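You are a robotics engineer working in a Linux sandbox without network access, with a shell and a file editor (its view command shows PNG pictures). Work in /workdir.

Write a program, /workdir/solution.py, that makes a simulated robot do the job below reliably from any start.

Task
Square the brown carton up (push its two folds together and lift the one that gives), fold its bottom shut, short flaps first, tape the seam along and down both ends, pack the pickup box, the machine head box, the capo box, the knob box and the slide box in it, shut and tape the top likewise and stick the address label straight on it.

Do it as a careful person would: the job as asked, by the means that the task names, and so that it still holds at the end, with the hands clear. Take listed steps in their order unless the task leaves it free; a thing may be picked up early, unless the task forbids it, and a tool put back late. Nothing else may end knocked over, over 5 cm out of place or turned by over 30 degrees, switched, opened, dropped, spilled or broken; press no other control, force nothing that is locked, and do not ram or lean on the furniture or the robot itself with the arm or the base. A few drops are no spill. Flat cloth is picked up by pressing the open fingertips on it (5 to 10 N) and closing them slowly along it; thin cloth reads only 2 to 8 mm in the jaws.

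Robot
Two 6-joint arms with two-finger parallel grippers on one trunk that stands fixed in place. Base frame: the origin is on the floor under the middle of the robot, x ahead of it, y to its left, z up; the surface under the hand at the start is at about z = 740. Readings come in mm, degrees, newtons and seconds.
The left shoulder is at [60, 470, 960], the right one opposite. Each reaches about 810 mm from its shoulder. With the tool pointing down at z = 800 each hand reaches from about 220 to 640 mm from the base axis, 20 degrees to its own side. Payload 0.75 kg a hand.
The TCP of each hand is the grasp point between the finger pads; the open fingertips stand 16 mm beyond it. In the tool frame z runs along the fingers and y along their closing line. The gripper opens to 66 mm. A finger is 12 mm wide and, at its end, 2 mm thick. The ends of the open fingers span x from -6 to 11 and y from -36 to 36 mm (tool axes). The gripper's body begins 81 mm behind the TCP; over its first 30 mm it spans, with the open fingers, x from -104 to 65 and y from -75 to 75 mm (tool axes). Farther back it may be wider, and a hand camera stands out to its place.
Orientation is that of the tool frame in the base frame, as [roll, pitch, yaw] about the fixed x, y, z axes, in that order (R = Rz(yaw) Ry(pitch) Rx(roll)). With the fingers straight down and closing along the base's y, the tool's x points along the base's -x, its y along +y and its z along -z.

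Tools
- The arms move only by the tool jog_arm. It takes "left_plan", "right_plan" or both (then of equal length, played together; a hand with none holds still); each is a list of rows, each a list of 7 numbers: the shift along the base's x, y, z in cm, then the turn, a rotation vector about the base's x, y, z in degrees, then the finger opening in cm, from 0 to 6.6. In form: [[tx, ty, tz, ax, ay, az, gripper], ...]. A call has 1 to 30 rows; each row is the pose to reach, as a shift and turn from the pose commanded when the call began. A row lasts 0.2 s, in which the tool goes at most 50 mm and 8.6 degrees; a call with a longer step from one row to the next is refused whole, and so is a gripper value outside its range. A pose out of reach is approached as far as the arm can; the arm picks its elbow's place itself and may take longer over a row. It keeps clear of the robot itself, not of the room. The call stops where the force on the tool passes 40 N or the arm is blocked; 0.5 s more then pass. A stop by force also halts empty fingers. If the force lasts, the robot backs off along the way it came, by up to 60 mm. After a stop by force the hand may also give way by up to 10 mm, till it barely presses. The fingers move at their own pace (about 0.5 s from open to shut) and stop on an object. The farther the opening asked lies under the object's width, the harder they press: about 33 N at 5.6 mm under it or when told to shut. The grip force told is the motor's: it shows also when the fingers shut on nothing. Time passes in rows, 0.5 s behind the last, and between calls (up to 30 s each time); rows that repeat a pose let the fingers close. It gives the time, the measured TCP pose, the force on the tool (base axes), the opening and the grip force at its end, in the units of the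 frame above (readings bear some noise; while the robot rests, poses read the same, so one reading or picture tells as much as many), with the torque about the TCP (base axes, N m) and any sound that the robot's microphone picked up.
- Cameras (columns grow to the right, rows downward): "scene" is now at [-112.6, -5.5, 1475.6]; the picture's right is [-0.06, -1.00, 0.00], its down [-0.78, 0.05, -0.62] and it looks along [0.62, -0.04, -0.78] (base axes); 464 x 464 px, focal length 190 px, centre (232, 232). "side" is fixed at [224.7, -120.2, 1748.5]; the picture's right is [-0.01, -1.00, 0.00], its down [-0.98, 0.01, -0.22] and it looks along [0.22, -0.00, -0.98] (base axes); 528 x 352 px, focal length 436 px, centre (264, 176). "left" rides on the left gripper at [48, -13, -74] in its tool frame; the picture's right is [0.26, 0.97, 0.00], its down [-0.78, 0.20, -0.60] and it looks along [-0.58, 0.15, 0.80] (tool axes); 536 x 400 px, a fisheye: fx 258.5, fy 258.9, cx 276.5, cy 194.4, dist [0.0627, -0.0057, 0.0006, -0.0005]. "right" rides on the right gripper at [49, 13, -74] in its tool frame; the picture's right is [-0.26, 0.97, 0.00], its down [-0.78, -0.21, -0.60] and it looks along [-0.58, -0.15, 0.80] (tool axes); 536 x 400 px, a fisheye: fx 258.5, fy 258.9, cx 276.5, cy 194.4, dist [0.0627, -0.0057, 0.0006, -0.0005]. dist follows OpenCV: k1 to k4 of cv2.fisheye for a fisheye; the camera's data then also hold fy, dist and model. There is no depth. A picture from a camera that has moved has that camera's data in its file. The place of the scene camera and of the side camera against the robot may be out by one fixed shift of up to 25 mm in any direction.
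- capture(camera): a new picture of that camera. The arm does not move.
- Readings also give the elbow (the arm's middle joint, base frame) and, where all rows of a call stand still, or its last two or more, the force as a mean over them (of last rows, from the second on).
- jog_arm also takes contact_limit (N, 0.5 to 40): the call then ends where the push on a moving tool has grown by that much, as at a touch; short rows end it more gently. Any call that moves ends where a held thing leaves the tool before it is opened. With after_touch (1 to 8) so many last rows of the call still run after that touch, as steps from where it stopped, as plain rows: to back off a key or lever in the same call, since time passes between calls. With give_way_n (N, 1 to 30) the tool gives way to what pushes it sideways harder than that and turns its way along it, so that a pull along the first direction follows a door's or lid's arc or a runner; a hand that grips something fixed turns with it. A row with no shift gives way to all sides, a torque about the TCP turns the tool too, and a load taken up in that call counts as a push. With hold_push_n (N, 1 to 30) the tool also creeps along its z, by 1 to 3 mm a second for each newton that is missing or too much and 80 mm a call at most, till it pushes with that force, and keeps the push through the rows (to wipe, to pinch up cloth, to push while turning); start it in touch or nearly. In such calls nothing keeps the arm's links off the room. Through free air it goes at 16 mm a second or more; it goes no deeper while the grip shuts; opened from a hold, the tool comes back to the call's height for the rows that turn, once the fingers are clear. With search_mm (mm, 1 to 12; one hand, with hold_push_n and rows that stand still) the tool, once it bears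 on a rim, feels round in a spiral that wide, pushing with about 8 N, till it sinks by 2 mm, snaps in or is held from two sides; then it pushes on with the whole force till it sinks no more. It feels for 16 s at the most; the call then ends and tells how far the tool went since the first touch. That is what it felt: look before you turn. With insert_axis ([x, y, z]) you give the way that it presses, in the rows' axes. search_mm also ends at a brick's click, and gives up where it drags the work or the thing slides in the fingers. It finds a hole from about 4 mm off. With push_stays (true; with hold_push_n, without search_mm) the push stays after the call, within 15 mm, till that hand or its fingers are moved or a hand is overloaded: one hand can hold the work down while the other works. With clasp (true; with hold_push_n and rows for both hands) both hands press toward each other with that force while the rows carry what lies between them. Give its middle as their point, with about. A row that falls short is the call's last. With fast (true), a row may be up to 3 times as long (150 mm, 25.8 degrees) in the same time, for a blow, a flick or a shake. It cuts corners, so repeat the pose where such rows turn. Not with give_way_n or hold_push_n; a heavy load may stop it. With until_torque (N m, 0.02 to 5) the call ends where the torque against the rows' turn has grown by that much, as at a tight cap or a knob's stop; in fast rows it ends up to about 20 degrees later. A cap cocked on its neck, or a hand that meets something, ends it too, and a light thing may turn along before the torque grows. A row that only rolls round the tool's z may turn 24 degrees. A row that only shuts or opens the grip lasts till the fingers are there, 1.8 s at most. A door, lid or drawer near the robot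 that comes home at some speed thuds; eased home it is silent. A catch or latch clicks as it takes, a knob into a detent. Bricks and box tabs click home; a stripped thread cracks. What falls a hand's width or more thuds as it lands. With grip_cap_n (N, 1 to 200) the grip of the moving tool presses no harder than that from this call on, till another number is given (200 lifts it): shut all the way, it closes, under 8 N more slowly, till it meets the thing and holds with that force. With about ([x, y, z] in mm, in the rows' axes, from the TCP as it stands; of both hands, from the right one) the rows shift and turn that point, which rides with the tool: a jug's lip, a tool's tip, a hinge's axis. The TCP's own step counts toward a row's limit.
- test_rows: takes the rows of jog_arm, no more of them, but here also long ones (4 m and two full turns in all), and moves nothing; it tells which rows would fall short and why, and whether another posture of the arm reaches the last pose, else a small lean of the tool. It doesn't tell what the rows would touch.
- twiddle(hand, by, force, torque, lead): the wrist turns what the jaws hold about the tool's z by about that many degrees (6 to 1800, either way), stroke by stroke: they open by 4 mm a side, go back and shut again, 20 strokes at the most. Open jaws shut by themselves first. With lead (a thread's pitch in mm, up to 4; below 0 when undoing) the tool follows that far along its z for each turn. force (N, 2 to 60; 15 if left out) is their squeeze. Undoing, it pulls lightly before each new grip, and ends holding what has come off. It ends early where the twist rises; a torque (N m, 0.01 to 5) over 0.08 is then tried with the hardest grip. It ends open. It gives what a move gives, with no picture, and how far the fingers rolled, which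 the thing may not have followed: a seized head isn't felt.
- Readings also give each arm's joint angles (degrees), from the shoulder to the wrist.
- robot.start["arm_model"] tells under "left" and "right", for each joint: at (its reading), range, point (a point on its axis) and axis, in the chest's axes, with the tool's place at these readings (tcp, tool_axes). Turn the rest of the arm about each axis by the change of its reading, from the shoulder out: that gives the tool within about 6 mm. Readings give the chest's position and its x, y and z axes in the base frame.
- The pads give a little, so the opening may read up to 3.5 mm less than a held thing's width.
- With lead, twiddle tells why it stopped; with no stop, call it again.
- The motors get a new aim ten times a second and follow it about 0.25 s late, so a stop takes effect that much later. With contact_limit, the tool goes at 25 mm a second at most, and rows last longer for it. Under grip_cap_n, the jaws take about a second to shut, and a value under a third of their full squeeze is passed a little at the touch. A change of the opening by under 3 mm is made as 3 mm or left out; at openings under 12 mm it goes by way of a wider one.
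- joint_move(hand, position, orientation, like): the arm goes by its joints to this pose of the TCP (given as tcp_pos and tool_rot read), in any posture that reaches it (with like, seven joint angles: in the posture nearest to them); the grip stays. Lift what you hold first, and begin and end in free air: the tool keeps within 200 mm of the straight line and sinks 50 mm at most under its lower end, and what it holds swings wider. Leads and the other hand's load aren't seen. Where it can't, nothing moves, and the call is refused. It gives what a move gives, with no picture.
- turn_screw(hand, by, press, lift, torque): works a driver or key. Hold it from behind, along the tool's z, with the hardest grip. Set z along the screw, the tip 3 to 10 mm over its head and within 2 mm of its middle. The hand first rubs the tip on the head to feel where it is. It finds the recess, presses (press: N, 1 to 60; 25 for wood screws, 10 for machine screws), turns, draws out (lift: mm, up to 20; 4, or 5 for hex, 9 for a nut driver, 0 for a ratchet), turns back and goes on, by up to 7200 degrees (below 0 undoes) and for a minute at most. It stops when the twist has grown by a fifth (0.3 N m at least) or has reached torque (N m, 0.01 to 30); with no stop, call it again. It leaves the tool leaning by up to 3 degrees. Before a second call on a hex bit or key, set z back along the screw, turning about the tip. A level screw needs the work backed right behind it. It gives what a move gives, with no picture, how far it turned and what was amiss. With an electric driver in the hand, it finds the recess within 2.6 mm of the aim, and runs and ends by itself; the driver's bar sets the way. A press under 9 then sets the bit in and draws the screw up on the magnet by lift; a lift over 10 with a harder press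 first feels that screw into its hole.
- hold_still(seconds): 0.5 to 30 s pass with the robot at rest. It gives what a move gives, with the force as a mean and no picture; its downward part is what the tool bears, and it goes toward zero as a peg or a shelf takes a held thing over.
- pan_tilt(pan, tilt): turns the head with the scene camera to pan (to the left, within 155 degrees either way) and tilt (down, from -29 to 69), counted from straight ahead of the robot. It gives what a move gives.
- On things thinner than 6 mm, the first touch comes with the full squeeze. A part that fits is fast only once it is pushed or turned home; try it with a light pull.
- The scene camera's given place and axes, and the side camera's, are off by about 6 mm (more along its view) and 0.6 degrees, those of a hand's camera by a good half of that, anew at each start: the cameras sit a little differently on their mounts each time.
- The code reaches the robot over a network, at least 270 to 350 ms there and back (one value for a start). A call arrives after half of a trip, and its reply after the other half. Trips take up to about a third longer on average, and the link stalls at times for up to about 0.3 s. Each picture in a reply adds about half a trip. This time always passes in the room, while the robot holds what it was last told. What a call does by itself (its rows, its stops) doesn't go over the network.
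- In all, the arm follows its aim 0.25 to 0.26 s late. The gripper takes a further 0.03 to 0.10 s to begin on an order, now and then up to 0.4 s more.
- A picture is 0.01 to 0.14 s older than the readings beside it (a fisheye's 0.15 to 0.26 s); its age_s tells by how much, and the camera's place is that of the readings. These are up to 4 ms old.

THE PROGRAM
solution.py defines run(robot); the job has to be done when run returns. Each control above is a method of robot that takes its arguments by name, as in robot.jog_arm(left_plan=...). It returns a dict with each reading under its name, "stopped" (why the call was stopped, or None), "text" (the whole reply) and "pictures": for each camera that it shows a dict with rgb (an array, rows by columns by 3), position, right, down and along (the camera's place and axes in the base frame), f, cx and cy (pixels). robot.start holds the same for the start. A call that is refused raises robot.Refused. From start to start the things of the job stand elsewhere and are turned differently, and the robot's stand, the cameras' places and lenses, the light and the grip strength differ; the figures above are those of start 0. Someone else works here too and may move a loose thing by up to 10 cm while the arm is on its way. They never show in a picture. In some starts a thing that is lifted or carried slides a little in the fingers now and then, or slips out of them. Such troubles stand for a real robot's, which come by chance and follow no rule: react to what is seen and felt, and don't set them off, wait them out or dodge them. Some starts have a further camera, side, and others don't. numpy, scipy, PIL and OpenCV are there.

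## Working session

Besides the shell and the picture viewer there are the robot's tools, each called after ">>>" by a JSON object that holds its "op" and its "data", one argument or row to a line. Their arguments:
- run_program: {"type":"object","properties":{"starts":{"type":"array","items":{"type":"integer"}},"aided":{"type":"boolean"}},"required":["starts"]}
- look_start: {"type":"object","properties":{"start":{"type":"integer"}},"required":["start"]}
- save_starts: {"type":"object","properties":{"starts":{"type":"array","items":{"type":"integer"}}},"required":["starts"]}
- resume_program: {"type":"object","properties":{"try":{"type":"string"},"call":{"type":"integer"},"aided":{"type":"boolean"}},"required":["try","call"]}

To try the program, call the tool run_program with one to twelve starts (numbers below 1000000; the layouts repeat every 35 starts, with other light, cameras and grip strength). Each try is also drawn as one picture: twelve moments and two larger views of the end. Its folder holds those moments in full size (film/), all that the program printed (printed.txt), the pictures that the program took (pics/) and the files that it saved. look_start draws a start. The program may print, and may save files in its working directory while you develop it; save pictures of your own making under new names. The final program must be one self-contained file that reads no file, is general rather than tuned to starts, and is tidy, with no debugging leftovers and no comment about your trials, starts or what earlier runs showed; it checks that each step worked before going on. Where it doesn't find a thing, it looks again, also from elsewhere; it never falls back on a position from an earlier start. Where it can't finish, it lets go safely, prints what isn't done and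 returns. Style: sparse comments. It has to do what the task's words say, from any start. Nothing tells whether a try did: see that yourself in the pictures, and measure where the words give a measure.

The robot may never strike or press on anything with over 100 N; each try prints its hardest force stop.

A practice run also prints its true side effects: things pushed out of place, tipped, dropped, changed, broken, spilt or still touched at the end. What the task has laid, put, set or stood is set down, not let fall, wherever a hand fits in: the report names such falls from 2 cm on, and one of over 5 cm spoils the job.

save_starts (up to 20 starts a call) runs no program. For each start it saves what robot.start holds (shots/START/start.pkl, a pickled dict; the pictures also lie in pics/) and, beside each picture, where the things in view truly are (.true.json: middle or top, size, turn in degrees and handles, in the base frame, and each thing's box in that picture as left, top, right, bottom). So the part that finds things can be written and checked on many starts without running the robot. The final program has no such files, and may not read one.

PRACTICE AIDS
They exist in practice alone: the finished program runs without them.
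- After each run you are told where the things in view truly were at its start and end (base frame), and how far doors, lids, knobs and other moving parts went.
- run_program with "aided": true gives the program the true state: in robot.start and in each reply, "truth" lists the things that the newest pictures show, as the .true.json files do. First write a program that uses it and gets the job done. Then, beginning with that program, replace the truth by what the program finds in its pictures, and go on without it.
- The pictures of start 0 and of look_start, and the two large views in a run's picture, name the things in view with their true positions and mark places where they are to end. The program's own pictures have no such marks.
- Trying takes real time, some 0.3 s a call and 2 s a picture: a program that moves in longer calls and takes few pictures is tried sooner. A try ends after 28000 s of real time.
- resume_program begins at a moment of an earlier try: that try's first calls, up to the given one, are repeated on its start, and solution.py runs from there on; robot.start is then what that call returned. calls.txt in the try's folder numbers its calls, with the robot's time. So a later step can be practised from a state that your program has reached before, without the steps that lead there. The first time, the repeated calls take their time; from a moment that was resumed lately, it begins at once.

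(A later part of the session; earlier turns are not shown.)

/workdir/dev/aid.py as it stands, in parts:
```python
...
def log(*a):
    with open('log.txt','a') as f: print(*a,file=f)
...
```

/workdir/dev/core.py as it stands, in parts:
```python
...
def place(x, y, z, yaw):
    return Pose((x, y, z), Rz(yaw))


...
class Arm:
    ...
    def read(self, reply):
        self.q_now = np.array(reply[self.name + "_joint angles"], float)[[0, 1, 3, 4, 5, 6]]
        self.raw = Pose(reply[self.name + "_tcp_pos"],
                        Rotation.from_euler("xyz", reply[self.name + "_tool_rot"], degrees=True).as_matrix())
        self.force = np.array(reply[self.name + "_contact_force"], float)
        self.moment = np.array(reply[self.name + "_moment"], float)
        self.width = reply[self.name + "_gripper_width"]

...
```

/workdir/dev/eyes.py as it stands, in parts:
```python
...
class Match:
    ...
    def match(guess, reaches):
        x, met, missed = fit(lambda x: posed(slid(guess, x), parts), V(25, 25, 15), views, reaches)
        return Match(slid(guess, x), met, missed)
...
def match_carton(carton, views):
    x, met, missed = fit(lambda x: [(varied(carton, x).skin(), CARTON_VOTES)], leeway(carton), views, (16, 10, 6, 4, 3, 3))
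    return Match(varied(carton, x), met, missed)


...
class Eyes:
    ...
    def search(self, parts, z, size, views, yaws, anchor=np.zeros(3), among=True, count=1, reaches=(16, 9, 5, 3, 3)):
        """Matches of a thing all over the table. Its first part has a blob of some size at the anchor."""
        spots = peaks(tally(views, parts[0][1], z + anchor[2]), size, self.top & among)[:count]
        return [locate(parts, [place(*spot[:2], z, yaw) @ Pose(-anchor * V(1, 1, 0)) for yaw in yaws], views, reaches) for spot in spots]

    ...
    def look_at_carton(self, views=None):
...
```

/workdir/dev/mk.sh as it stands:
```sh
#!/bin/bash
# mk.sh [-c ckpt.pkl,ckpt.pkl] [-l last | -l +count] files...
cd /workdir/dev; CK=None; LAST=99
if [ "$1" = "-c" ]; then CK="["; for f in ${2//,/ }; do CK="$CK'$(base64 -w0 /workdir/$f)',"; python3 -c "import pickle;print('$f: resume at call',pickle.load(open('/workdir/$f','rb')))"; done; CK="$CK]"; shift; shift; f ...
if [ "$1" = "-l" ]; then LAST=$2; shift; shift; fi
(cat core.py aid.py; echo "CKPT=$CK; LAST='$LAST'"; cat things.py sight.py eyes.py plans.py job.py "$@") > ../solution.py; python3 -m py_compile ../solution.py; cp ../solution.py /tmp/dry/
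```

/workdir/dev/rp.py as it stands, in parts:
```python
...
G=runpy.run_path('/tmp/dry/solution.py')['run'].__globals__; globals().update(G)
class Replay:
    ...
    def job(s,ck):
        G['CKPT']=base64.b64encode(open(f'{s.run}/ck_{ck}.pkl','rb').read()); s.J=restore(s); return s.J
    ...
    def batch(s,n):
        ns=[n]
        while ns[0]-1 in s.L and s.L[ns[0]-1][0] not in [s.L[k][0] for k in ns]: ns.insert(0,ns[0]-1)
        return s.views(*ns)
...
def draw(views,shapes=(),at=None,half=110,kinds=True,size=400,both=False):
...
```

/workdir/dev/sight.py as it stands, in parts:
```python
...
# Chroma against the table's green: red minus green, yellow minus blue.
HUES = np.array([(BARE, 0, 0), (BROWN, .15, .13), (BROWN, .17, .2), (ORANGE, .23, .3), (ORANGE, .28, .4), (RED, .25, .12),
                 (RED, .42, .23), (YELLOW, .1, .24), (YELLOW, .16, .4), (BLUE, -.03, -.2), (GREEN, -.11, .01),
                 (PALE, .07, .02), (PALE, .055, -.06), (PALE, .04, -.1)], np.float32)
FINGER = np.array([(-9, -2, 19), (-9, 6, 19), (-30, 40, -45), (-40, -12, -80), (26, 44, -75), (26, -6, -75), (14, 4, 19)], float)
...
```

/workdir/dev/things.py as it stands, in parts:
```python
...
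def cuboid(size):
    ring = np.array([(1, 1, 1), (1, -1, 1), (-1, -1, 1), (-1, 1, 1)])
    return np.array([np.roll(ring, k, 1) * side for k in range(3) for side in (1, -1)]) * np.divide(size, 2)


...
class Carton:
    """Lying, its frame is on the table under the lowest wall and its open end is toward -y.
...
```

View /workdir/v/a.png

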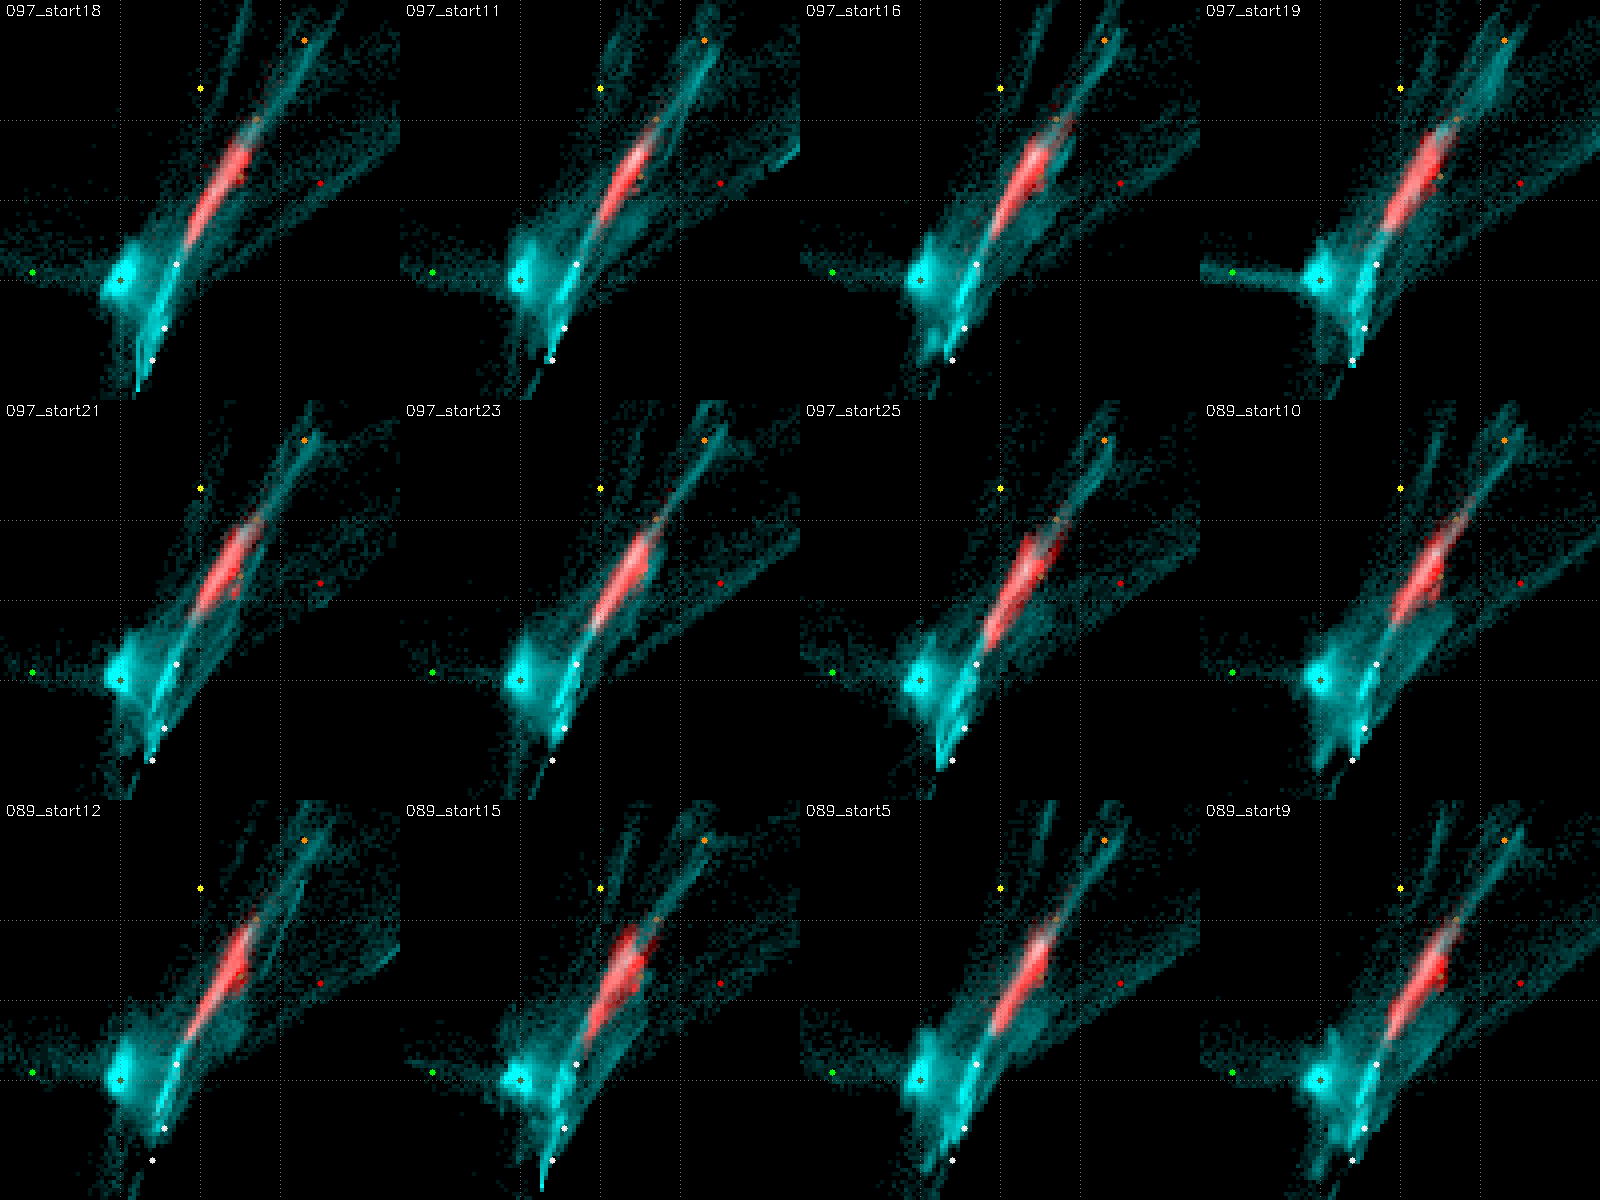

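```bash
cd /workdir/dev; sed -n 1,116p aid.py | cut -c1-260
```

```text
import pickle
np.set_printoptions(precision=1,suppress=True,linewidth=200)
def truth(r): return {t['name']:t for t in r.get('truth',[])}
def cstate(r):
    T=truth(r); s=''
    c=T.get('brown carton')
    if c: s+=f"C{[int(x) for x in c['centre']]} yaw{c['yaw']:.0f} tilt{c['tilt']} "
    for n,t in sorted(T.items()):
        if 'now' in t and 'carton' in n: s+=''.join(w[0] for w in n.split()[2:])+f"={t['now']:g} "
    return s
def log(*a):
    with open('log.txt','a') as f: print(*a,file=f)
def show(rig,tag,*arms):
    log(f"{tag} t{rig.reply['clock']:.0f}",*[f"{a.name[0]}{a.now.p} e{a.now.p-a.aim.p} F{a.force} w{a.width}" for a in arms],'|',cstate(rig.reply), *[l for l in rig.reply['text'].split('\n') if 'sound' in l or 'heard' in l])
def snap(rig,*cams):
    for c in cams: r=rig.robot.capture(camera=c)
    return r
def goto(rig,goals,grip=None):
    for a,p in goals.items():
        q=a.ik(p,a.q)
        if q is None: raise Trouble(f'{a.name} no ik {p.p}')
        rig.travel(a,q,grip)
CAMT={'left':Pose(V(48,-13,-74),axes(V(-0.58,0.15,0.80),x=V(0.26,0.97,0))),'right':Pose(V(49,13,-74),axes(V(-0.58,-0.15,0.80),x=V(-0.26,0.97,0)))}
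def look(h,target,along,dist,up):
    return Pose(target-unit(along)*dist,axes(along,y=np.asarray(up,float)))@CAMT[h].inv()
import io, base64
class Counted:
    T={}; last=0; R=None; LINES=set(); first=0
    def __init__(s,robot,n=0): s._r=robot; s.n=n; s.start=robot.start; s.Refused=robot.Refused
    def __getattr__(s,k):
        f=getattr(s._r,k)
        def g(**kw):
            s.n+=1; Counted.last=s.n; r=f(**kw)
            for l in r['text'].split('\n'):
                key=re.sub(r'[-0-9.]+','',l)
                if key not in Counted.LINES and 'truly' not in l:
                    Counted.LINES.add(key)
                    if s.n>s.first+12: log('TEXT',s.n,l[:300])
            if k!='capture': Counted.T={}; Counted.R={q:v for q,v in r.items() if q.startswith(('left','right'))}
            else:
                Counted.T.update(truth(r))
                with open('looks.pkl','ab') as o: pickle.dump((s.n,kw['camera'],Counted.R,r.get('truth')),o)
            return r
        return g
def checkpoint(name,obj,robot):
    class P(pickle.Pickler):
        def persistent_id(s,o):
            if o is robot: return 'robot'
            if isinstance(o,type) and globals().get(o.__name__) is o and o.__module__==Pose.__module__: return o.__name__
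            if isinstance(o,np.ndarray) and o.dtype==np.uint8 and o.size>200000: return 'none'
    with open(f'ck_{name}.pkl','wb') as f:
        pickle.dump(robot.n,f); P(f).dump(obj)
    log('CHECKPOINT',name,robot.n)
def restore(robot):
    class U(pickle.Unpickler):
        def persistent_load(s,k): return robot if k=='robot' else None if k=='none' else globals()[k]
    got=[]
    for c in CKPT if isinstance(CKPT,list) else [CKPT]:
        f=io.BytesIO(base64.b64decode(c)); got.append((pickle.load(f),U(f).load()))
    robot.n,o=min(got,key=lambda g:abs(g[1].rig.reply['clock']-robot.start.get('clock',0)))
    Counted.first=robot.n
    o.eyes.__dict__.setdefault('ways',{}); o.__dict__.setdefault('barred',[]); o.__dict__.setdefault('awkward',False)
    return o
def cal20(rig):
    L,R=rig.arms
    L.offset,L.shift=V(0.31,0.33,-0.47,-1.32,-0.31,-1.17),V(-3.56,-1.61,-0.31)
    R.offset,R.shift=V(0.95,-0.05,0.29,-3.31,1.71,2.29),V(6.71,3.86,0.81)
def view(arm,target,along,dist,zmin=800,avoid=()):
    """feasible pose whose camera sits at target-along*dist and looks roughly at target"""
    best=None
    for extra in (0,40,80,120,160,220):
      for roll in range(-180,180,20):
        for ax in (0,15,30,-15):
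          for ay in (0,20,-20):
            P=look(arm.name,target,along,dist+extra,EZ if abs(unit(along)[2])<0.95 else EX)
            C=P@CAMT[arm.name]; C=C@Pose((0,0,0),Rz(roll)@Rx(-ax)@Ry(ay)); P=C@CAMT[arm.name].inv()
            pts=P@np.array([[0,36,16],[0,-36,16],[65,0,-62],[-104,0,-100],[-104,0,-150],[0,75,-81],[0,-75,-81],[0,0,-200.]])
            if pts[:,2].min()<zmin: continue
            q=arm.ik(P,arm.q)
            if q is None or np.any(q<Q_LOW+5) or np.any(q>Q_HIGH-5): continue
            if any(clearance(arm.balls(q),b)<10 for b in avoid): continue
            cost=extra*0.5+abs(roll)*0.2+abs(ax)+abs(ay)+np.abs(q-arm.q).max()*0.1
            if best is None or cost<best[0]: best=(cost,P)
      if best: return best[1]
    raise Trouble('no view')
def start_for(arm,poses):
    ok=[q for q in arm.postures(poses[0]) if arm.follow(dense(poses),q) is not None]
    return min(ok,key=lambda q:np.abs(q-arm.q).max(),default=None)
DRY=False
def why(rig,arm,poses,ignore=()):
    poses=dense(poses)
    if not arm.postures(poses[0]): print('no posture; wrist dist',np.linalg.norm(poses[0].p-poses[0].R[:,2]*HAND-arm.shoulder))
    for first in arm.postures(poses[0]):
        path=arm.follow(poses,first)
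        if path is None: print('cannot follow from',first); continue
        Q=np.array(path); gaps={}
        for n in rig.room:
            if n in ignore: continue
            g=gauge([rig.room[n]]); gaps[n]=round(min(g(arm.balls(q)).min() for q in path))
        o=rig.other(arm); gaps['arm']=round(min(clearance(arm.balls(q),o.balls(o.q)) for q in path))
        print(Q[0],Q[-1],'slack',round(min((Q-Q_LOW).min(),(Q_HIGH-Q).min())),'jerk',round(np.abs(np.diff(Q,axis=0)).max(initial=0)),{k:g for k,g in gaps.items() if g<25})
def explain(rig,arm,plans,ignore=(),beside=None):
    out=[]
    for plan in plans:
        poses=dense(sum(plan,[])); rs=[]
        for first in arm.postures(poses[0]):
            path=arm.follow(poses,first)
            if path is None:
                k=next(i for i in range(len(poses)) if arm.follow(poses[:i+1],first) is None); rs.append((-50,f'follow{k}/{len(poses)}'+('far' if np.linalg.norm(poses[k].p-poses[k].R[:,2]*HAND-arm.shoulder)>603 else ''))); continue
            Q=np.array(path); B=[arm.balls(q) for q in path]; A=np.vstack(B); g={n:gauge([b])(A).min() for n,b in rig.room.items() if not n.startswith(ignore)}
            g['clutter']=(rig.room.clutter.query(A[:,:3])[0]-A[:,3]).min(); g['elbow']=min(map(arm.elbow_room,B)); S=np.minimum(Q-Q_LOW,Q_HIGH-Q).min(0); g[f'q{S.argmin()}']=S.min()-8; g['jerk']=21-np.abs(np.diff(Q,axis=0)).max(initial=0)
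            if beside is not None: g['arm']=clearance(A,beside)+10
            k=min(g,key=g.get); rs.append((g[k],f'{k}{g[k]:.0f}'))
        out.append(max(rs,default=(-99,'far' if np.linalg.norm(poses[0].p-poses[0].R[:,2]*HAND-arm.shoulder)>603 else 'limits')))
    return ' '.join(dict.fromkeys(s for _,s in sorted(out,reverse=True)))[:200]
```

```bash
cd /workdir/dev; cat > bench.py <<'E'
exec(open('/workdir/dev/rp.py').read())
import re
G['check']=lambda *a:None; G['log']=lambda *a:None
H0=G['HUES']; variants=eval(sys.argv[1]); rng=np.random.default_rng(0)
for name in sys.argv[2:]:
    R=Replay(name); step=0; res=[[] for _ in variants]; cur=None
    for l in open(R.run+'/log.txt'):
        m=re.match(r'===== (\d+)',l)
        if m: step=int(m.group(1))
        m=re.search(r'see carton #(\d+) \S+ \[(.*?)\] (\S+) ([SL]) skew (\d+)\((.*?)\) flaps \[(.*?)\]\((.*?)\)',l)
        if not m or step not in (3,4,5,7,8,10): continue
        n=int(m.group(1)); tf=np.array([np.nan if x is None else x for x in eval(m.group(8))],float); ef=np.array(m.group(7).split(),float)
        if cur!=step: J=R.job(step); cur=step
        p=np.array(m.group(2).split(),float); p=p if len(p)==3 else np.r_[p,740]
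        prior=Carton(place(*(p+np.r_[rng.normal(0,4,2),0]),float(m.group(3))+rng.normal(0,2)),m.group(4)=='S',float(m.group(5)),np.where(np.isnan(tf),ef,tf)+rng.normal(0,5,4),step>=7)
        for k,extra in enumerate(variants):
            G['HUES']=np.vstack([H0,np.array(extra,np.float32).reshape(-1,3)]); views=R.batch(n)
            J.eyes.carton=J.eyes.last_seen=prior
            mt=match_carton(prior,views)
            try: c=J.eyes.look_at_carton(views)
            except Exception: res[k].append((99,mt.share)); continue
            e=np.abs(c.flaps-tf); e[:2]*=np.nanmax(np.r_[tf[2:],0])<30
            res[k].append((np.nanmax(np.r_[e,0]),mt.share))
    print(name,len(res[0]),*[f"| big {np.sum(np.array(r)[:,0]>12)} med {np.median(np.array(r)[:,0]):.1f} share {np.mean(np.array(r)[:,1]):.2f} min {np.min(np.array(r)[:,1]):.2f}" for r in res],flush=True)
E
(timeout 560 python3 bench.py "[[],[(BROWN,.115,.09)],[(BROWN,.1,.07)]]" 097_start25 097_start19 2>&1 | tail -5) & timeout 560 python3 bench.py "[[],[(BROWN,.115,.09)],[(BROWN,.1,.07)]]" 097_start21 097_start11 2>&1 | tail -5; wait
```

```text
097_start21 18 | big 0 med 3.0 share 0.90 min 0.82 | big 0 med 2.5 share 0.89 min 0.80 | big 0 med 2.1 share 0.89 min 0.80
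097_start11 25 | big 2 med 3.6 share 0.90 min 0.76 | big 1 med 3.4 share 0.90 min 0.80 | big 2 med 5.1 share 0.90 min 0.79
097_start25 19 | big 0 med 1.8 share 0.87 min 0.80 | big 0 med 2.3 share 0.89 min 0.77 | big 0 med 3.1 share 0.88 min 0.78
097_start19 19 | big 0 med 3.6 share 0.89 min 0.75 | big 1 med 3.3 share 0.88 min 0.73 | big 2 med 3.8 share 0.87 min 0.73
```

```bash
cd /workdir/dev; (timeout 560 python3 bench.py "[[],[(BROWN,.115,.09)],[(BROWN,.1,.07)]]" 097_start18 089_start9 089_start5 2>&1 | tail -5) & timeout 560 python3 bench.py "[[],[(BROWN,.115,.09)],[(BROWN,.1,.07)]]" 089_start15 097_start23 089_start7 2>&1 | tail -5; wait
```

```text
089_start15 19 | big 0 med 3.8 share 0.90 min 0.81 | big 0 med 3.5 share 0.90 min 0.81 | big 0 med 3.9 share 0.90 min 0.81
097_start23 18 | big 0 med 3.1 share 0.88 min 0.72 | big 0 med 3.6 share 0.87 min 0.70 | big 1 med 3.8 share 0.87 min 0.67
089_start7 20 | big 1 med 1.1 share 0.95 min 0.85 | big 2 med 1.1 share 0.94 min 0.86 | big 1 med 1.0 share 0.93 min 0.87
097_start18 21 | big 14 med 36.6 share 0.75 min 0.61 | big 2 med 5.1 share 0.89 min 0.81 | big 2 med 4.7 share 0.94 min 0.85
089_start9 18 | big 0 med 3.5 share 0.89 min 0.76 | big 0 med 3.5 share 0.89 min 0.76 | big 0 med 3.7 share 0.88 min 0.75
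089_start5 22 | big 0 med 2.9 share 0.88 min 0.73 | big 0 med 3.1 share 0.88 min 0.65 | big 0 med 3.0 share 0.87 min 0.72
```

```bash
cd /workdir/dev; V="[[(BROWN,.115,.09)],[(BROWN,.115,.09),(DARK,.085,.045)],[(BROWN,.105,.078),(DARK,.083,.043)]]"; (timeout 560 python3 bench.py "$V" 097_start18 097_start25 089_start7 2>&1 | tail -5) & timeout 560 python3 bench.py "$V" 097_start19 097_start11 097_start23 2>&1 | tail -5; wait
```

```text
097_start18 21 | big 2 med 5.1 share 0.89 min 0.81 | big 2 med 5.1 share 0.96 min 0.91 | big 3 med 5.5 share 0.96 min 0.91
097_start25 19 | big 0 med 2.7 share 0.88 min 0.75 | big 0 med 2.9 share 0.87 min 0.77 | big 0 med 3.8 share 0.87 min 0.77
089_start7 20 | big 0 med 1.0 share 0.94 min 0.84 | big 0 med 1.1 share 0.95 min 0.91 | big 0 med 1.1 share 0.94 min 0.91
097_start19 19 | big 0 med 3.3 share 0.89 min 0.72 | big 1 med 3.2 share 0.89 min 0.74 | big 1 med 3.1 share 0.88 min 0.72
097_start11 25 | big 0 med 3.2 share 0.91 min 0.76 | big 0 med 3.1 share 0.91 min 0.78 | big 0 med 4.0 share 0.91 min 0.80
097_start23 18 | big 0 med 3.1 share 0.87 min 0.79 | big 0 med 3.2 share 0.88 min 0.75 | big 0 med 3.5 share 0.88 min 0.80
```

```bash
cd /workdir; awk '/===== 9/,0' runs/097_start16/log.txt | cut -c1-200 | grep -vE "begin aim|see carton" | tail -60 | sed 's/  */ /g' | cut -c1-150
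```

```text
over #675 l e[ 0.1 -1. -0.1] F[ 2.2 -0.5 0.9] w39 | C[443, -123, 792] yaw-52 tilt90 bbf=90 btf=-19.5 fbf=90 ftf=-12.8 lbf=89.7 ltf=0.2 lw=87.6 
down #676 l e[ 0.4 -1. 1.9] F[-0.4 -0.7 5.8] w39 | C[443, -123, 792] yaw-52 tilt90 bbf=90 btf=-19.5 fbf=90 ftf=-12.8 lbf=89.7 ltf=0.2 lw=87.6 
 see slide box #682 31/3 [514.7 185.3 756. ] 116 err[-1.3 -4.7 0. ] 1.1 [72. 32. 32.]
 see knob box #682 80/0 [283.9 8.6 754. ] 1 err[-3.1 -3.4 0. ] -0.4 [56. 40. 28.]
begin pick right 16.8 [0] 1 [ 65.8 40.5 68.5 2.4 69.5 -110.4]
 see knob box #693 67/0 [286.2 9.5 754. ] 0 err[-0.8 -2.5 0. ] -0.8 [56. 40. 28.]
 see knob box #698 73/0 [286.4 9.4 754. ] 0 err[-0.6 -2.6 0. ] -0.8 [56. 40. 28.]
gripped knob box #700 r e[ 1.1 0.8 -0.3] F[-1.3 1.8 9.2] w39 | C[443, -123, 792] yaw-52 tilt90 bbf=90 btf=-19.5 fbf=90 ftf=-12.8 lbf=89.7 ltf=0.2 lw=8
begin set_down right 3.6 [0] 1 [ 47.9 16.9 85. 2.4 76.7 103.8]
 see knob box #707 73/1 [ 345.5 -135.2 954.5] 128 err[-3.5 -4.2 -0.5] -0.7 [1.6 0.8]
 alt 0 0.0 0.89 0.89
 alt 1 0.0 0.89 0.89
over #715 r e[0.7 0.4 0.6] F[-1.2 5.4 -1.4] w39 | C[443, -123, 792] yaw-52 tilt90 bbf=90 btf=-19.5 fbf=90 ftf=-12.8 lbf=89.7 ltf=0.2 lw=87.6 
down #716 r e[0.8 0.9 1.3] F[-0.1 0.2 6. ] w39 | C[443, -123, 792] yaw-52 tilt90 bbf=90 btf=-19.5 fbf=90 ftf=-12.8 lbf=89.7 ltf=0.2 lw=87.6 
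 see slide box #722 29/3 [514.9 186.3 756. ] 114 err[-1.1 -3.7 0. ] -0.9 [72. 32. 32.]
relocate slide box left [514.9 186.3 756. ] [285. 10. 756.] 0.0
begin pick left 24.4 [0] 1 [ 34.4 55.9 39.9 -7.9 97.3 150. ]
 see slide box #730 73/1 [514.7 186.1 756. ] 115 err[-1.3 -3.9 0. ] -0.2 [72. 32. 32.]
 see slide box #737 70/1 [515.4 185.4 756. ] 115 err[-0.6 -4.6 0. ] -0.3 [72. 32. 32.]
gripped slide box #739 l e[ 0.9 0.3 -2.8] F[1.4 1.1 2.4] w31 | C[443, -123, 792] yaw-52 tilt90 btf=-19.5 fbf=90 ftf=-12.8 lbf=89.7 ltf=0.2 lw=87.6 rtf
begin set_down left 10.2 [0] 1 [ 68.8 35.8 80.8 -15.9 60.2 77.6]
TEXT 741 heard: thud
TEXT 741 stopped in row 27 (left hand): the held thing left the tool; the commanded pose is now the measured one
STOP stopped in row 27 (left hand): the held thing left the tool; the commanded pose is now the measured one []
TRAVEL MISS left stopped in row 27 (left hand): the held thing left the tool; the commanded pose is now the measured one [ 68.9 29.9 81.1 -16. 60. 77.
RESYNC left True [ 0.3 -1.7 11.2]
 see slide box #747 3/48 [288.2 8.5 838.8] 1 err[-1.8 42.5 82.8] 11.8 [13.8 6.3]
over #751 l e[-0.9 1.1 -2.7] F[ 1.9 -0.1 1.9] w0 | C[443, -123, 792] yaw-52 tilt90 bbf=90 btf=-19.5 fbf=90 ftf=-12.8 lbf=89.7 ltf=0.2 lw=87.6 
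down #752 l e[-1.7 1.6 -2.6] F[ 1.6 -0.1 2.1] w0 | C[443, -123, 792] yaw-52 tilt90 bbf=90 btf=-19.5 fbf=90 ftf=-12.8 lbf=89.7 ltf=0.2 lw=87.6 
 see slide box #758 34/5 [285. -43.7 756. ] -6 err[-6. -2.7 0. ] -0.5 [72. 32. 32.]
relocate slide box left [285. -43.7 756. ] [300. 10. 756.] 0.0
begin pick left 27.2 [0] 1 [ 79.1 41.1 77.1 -47. 59. 98.3]
 see slide box #765 18/5 [236.2 -40.6 756. ] -1 err[-54.8 0.4 0. ] 5.4 [72. 32. 32.]
 see slide box #770 4/4 [236.6 -46.1 756. ] 6 err[-54.4 -5.1 0. ] 11.6 [72. 32. 32.]
 see slide box #784 73/3 [289.7 -44.4 756. ] -7 err[-1.3 -3.4 0. ] -1.3 [72. 32. 32.]
relocate slide box left [289.7 -44.4 756. ] [300. 10. 756.] 0.0
begin pick left 17.4 [0] 1 [ 78.5 41.1 77.2 132.8 -56.1 -82.7]
 see slide box #792 13/14 [250.2 -39.9 756. ] -6 err[-40.8 1.1 0. ] -0.4 [72. 32. 32.]
 see slide box #797 12/0 [287.8 -46.8 756. ] -5 err[-3.2 -5.8 0. ] 1.0 [72. 32. 32.]
relocate slide box left [287.8 -46.8 756. ] [300. 10. 756.] 0.0
begin pick left 19.1 [0] 1 [ 79. 42.4 74.7 133.6 -58.6 -81.7]
 see slide box #801 15/7 [235.9 -42.5 756. ] 1 err[-55.1 -1.5 0. ] 6.5 [72. 32. 32.]
 see slide box #806 5/4 [236.7 -45.2 756. ] 2 err[-54.3 -4.2 0. ] 8.4 [72. 32. 32.]
 see slide box #818 67/4 [289.6 -44.2 756. ] -7 err[-1.4 -3.2 0. ] -1.4 [72. 32. 32.]
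relocate slide box left [289.6 -44.2 756. ] [300. 10. 756.] 0.0
begin pick left 17.5 [0] 1 [ 78.5 41. 77.3 132.8 -56. -82.7]
 see slide box #827 14/8 [250.6 -40.7 756. ] -6 err[-40.4 0.3 0. ] -0.3 [72. 32. 32.]
 see slide box #832 12/0 [287. -46.4 756. ] -6 err[-4. -5.4 0. ] 0.1 [72. 32. 32.]
relocate slide box left [287. -46.4 756. ] [300. 10. 756.] 0.0
begin pick left 21.1 [0] 1 [ 79. 41.9 75.6 133.4 -57.8 -82. ]
 see slide box #836 15/9 [250.2 -40.9 756. ] -6 err[-40.8 0.1 0. ] 0.5 [72. 32. 32.]
 see slide box #841 13/4 [287. -46.2 756. ] -5 err[-4. -5.2 0. ] 0.7 [72. 32. 32.]
relocate slide box left [287. -46.2 756. ] [300. 10. 756.] 0.0
begin pick left 21.4 [0] 1 [ 79. 42.1 75.2 133.5 -58.3 -81.7]
 see slide box #845 13/7 [234.8 -44.8 756. ] 8 err[-56.2 -3.8 0. ] 13.6 [72. 32. 32.]
 see slide box #850 4/4 [238.1 -48.4 756. ] 8 err[-52.9 -7.4 0. ] 14.1 [72. 32. 32.]
 see slide box #862 71/5 [289.7 -44.4 756. ] 173 err[-1.3 -3.4 0. ] -1.0 [72. 32. 32.]
relocate slide box left [289.7 -44.4 756. ] [300. 10. 756.] 90.0
begin pick left 17.5 [0] 1 [ 78.6 41.2 77. 132.9 -56.4 -82.5]
 see slide box #868 13/4 [340.7 -59.5 756. ] 153 err[ 49.7 -18.5 0. ] -20.5 [72. 32. 32.]
```

```bash
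cd /workdir/dev; sed -i 's/HUES = np.array(\[(BARE, 0, 0), (BROWN, .15, .13), (BROWN, .17, .2), (ORANGE, .23, .3), (ORANGE, .28, .4), (RED, .25, .12),/HUES = np.array([(BARE, 0, 0), (BROWN, .115, .09), (BROWN, .15, .13), (BROWN, .17, .2), (ORANGE, .23, .3), (ORANGE, .28, .4),/; s/^                 (RED, .42, .23), (YELLOW, .1, .24), (YELLOW, .16, .4), (BLUE, -.03, -.2), (GREEN, -.11, .01),/                 (RED, .25, .12), (RED, .42, .23), (YELLOW, .1, .24), (YELLOW, .16, .4), (BLUE, -.03, -.2), (GREEN, -.11, .01),/; s/^                 (PALE, .07, .02), (PALE, .055, -.06)/                 (DARK, .085, .045), (PALE, .07, .02), (PALE, .055, -.06)/' sight.py; sed -n 5,10p sight.py; ./mk.sh stub.py; sed -n 22,104p eyes.py; sed -n '/def put_box/,/def expect/p' eyes.py; cat > /tmp/a.py <<'E'
exec(open('/workdir/dev/rp.py').read())
R=Replay('097_start16'); J=R.job(9)
views=R.batch(792); print([v.name for v in views])
b=place(290,-44,756,-6)
draw(views,[b@cuboid((72,32,32))],at=b.p,half=170,both=True)
E
python3 /tmp/a.py 2>&1 | tail
```

```text
BARE, BROWN, ORANGE, RED, YELLOW, BLUE, GREEN, PALE, DARK, HIDDEN = range(10)
# Chroma against the table's green: red minus green, yellow minus blue.
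HUES = np.array([(BARE, 0, 0), (BROWN, .115, .09), (BROWN, .15, .13), (BROWN, .17, .2), (ORANGE, .23, .3), (ORANGE, .28, .4),
                 (RED, .25, .12), (RED, .42, .23), (YELLOW, .1, .24), (YELLOW, .16, .4), (BLUE, -.03, -.2), (GREEN, -.11, .01),
                 (DARK, .085, .045), (PALE, .07, .02), (PALE, .055, -.06), (PALE, .04, -.1)], np.float32)
FINGER = np.array([(-9, -2, 19), (-9, 6, 19), (-30, 40, -45), (-40, -12, -80), (26, 44, -75), (26, -6, -75), (14, 4, 19)], float)
def slid(pose, x):
    return pose @ place(x[0], x[1], 0, x[2])


def posed(pose, parts):
    return [(pose @ faces, vote) for faces, vote in parts]


def box_looks(name, size, behind=(BARE,)):
    return [(cuboid(size), votes([BOX_KINDS[name]], behind))]


def both_fingers(points, opening):
    return np.array([(points + EY * opening / 2) * V(1, side, 1) for side in (1, -1)])


def cells(points):
    return (points[..., 1::-1] - GRID[0, 0, 1::-1]) / 5


def charted(chart, points):
    return sample(chart.astype(np.uint8), cells(points)) > 0


def patch(points):
    """The convex part of the map that some points span."""
    return cv2.fillPoly(np.zeros(GRID.shape[:2], np.uint8), [cv2.convexHull(np.round(cells(points)).astype(np.int32))], 1) > 0


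def tally(views, vote, z):
    """A map of the table: the mean vote of the views on each point at a height."""
    total, count = 0.0, 0.5
    for view in views:
        kind = sample(view.kind + 1, view.project(GRID + EZ * z))
        total = total + np.r_[0, vote][kind]
        count = count + ((kind > 0) & (kind != HIDDEN + 1))
    return total / count


def empty(views, points):
    """Which points some view looks through to the bare table."""
    bare = lambda view: cv2.erode((view.kind == BARE).astype(np.uint8), np.ones((3, 3)))
    return sum(sample(bare(view), view.project(points)) for view in views) > len(views) // 12


def peaks(chart, size, among):
    """The places on a map that stand out as blobs of a size, the clearest first."""
    chart = ndimage.gaussian_filter(chart, size / 25) - ndimage.gaussian_filter(np.maximum(chart, 0), size / 7)
    tops = among & (chart == ndimage.maximum_filter(chart, int(size / 8)))
    return GRID[tops][np.argsort(-chart[tops])]


class Match:
    """Where a thing was found, and how much of its outline the pictures bear out and belie."""

    def __init__(self, thing, met, missed):
        self.thing, self.met, self.missed = thing, met, missed
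        self.score, self.share = met - missed, met / (met + missed + 1)


def best(matches):
    return max(matches, key=lambda match: match.score, default=Match(None, 0, 0))


def locate(parts, guesses, views, reaches=(16, 9, 5, 3, 3)):
    """The best match of a thing that rests on something, from some first guesses."""
    def match(guess, reaches):
        x, met, missed = fit(lambda x: posed(slid(guess, x), parts), V(25, 25, 15), views, reaches)
        return Match(slid(guess, x), met, missed)
    if len(guesses) > 1:
        cover = lambda guess: sum(view.cover(*part) for view in views for part in posed(guess, parts))
        guesses = sorted(guesses, key=cover, reverse=True)[:max(2, len(guesses) // 3)]
        guesses = [best(match(guess, reaches[:-1]) for guess in guesses).thing]
    return match(guesses[0], reaches)


def in_hand(parts, tool, hold, views, spread):
    """How a held thing has settled between the fingers: the tool in its frame."""
    moved = lambda x: hold @ Pose(x[:3], turn(x[3:])).inv()
    x, met, missed = fit(lambda x: posed(tool @ moved(x).inv(), parts), spread, views, (16, 12, 9, 5, 3, 3))
    return Match(moved(x), met, missed)


    def put_box(self, name, box):
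        self.boxes[name] = place(*box.p[:2], TABLE + self.sizes[name][2] / 2, box.yaw)
        self.room[name] = (self.boxes[name], self.sizes[name])

    def search_box(self, name, size, views, among=True):
        dark = BOX_KINDS[name] == DARK
        among = among & self.besides("feeder", "gun", *(other for other in self.boxes if dark and other != name))
        matches = self.search(box_looks(name, size), TABLE + size[2] / 2, BOXES[name][0], views, range(0, 180, 30),
                              EZ * size[2] / 4, among, 20 if dark else 3)
        return best(match for match in matches if not dark or printed(match.thing, size, views) or match.share > 0.9)

    def find_box(self, name, views, reach=0):
        """Whether a box is where it was, or else within some reach of that place on any of its sides."""
        size, last = self.sizes[name], self.boxes[name]
        match = locate(box_looks(name, size), [last], views)
        doubtful = match.missed > 0.4 * match.met + 3
        for order in ([0, 1, 2], [0, 2, 1], [1, 2, 0]) if doubtful and reach else ():
            other = self.search_box(name, BOXES[name][order], views, np.linalg.norm((GRID - last.p)[..., :2], axis=2) < reach)
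            if other.share > 0.6 and other.score > max(4, 1.15 * match.score):
                match, size = other, BOXES[name][order]
        check(name, match, size)
        if doubtful and not reach:
            return False
        if match.share > 0.55 and match.met > 4:
            self.sizes[name] = size
            self.put_box(name, match.thing)
        return match.share > 0.55 or match.missed < 3

    def look_at_boxes(self, views=None):
        views = views or self.see()
        for name in [name for name in reversed(BOXES) if name in self.boxes and not self.find_box(name, views)]:
            views = self.hunt(name)
            if not any(self.find_box(name, views, reach) for reach in (160, np.inf)):
                raise self.lost(name)

    def hunt(self, name):
        """Pictures from both sides of the place where a box was."""
        target, views = self.boxes[name].p, []
        self.stand_back()
        for arm in self.rig.arms:
            eyes = [target + unit(arm.shoulder - target) * V(far, far, 0) + self.aside + EZ * 330 for far in (100, 180, 260, 340)]
            with suppress(Mishap):
                self.aim(arm, target, eyes)
                views += self.see(arm.name)
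            self.stand_back(arm)
        return views + self.see()

    def look_at_box(self, name, arm):
        return self.boxes[name] if self.find_box(name, self.see(*self.fixed, arm.name), 160) else None

    def box_in_hand(self, name, arm, hold):
        match = in_hand(box_looks(name, self.sizes[name], (BARE, BROWN)), arm.now, hold, self.see(*self.fixed, arm.name),
                        V(8, 1, 8, 1.5, 8, 1.5))
        check(name, Match(arm.now @ match.thing.inv(), match.met, match.missed), hold.gap(match.thing))
        return match.thing if match.share > 0.7 and match.met > 12 else hold

    # -- the carton

    def expect(self, **state):
['scene', 'side', 'left']
```

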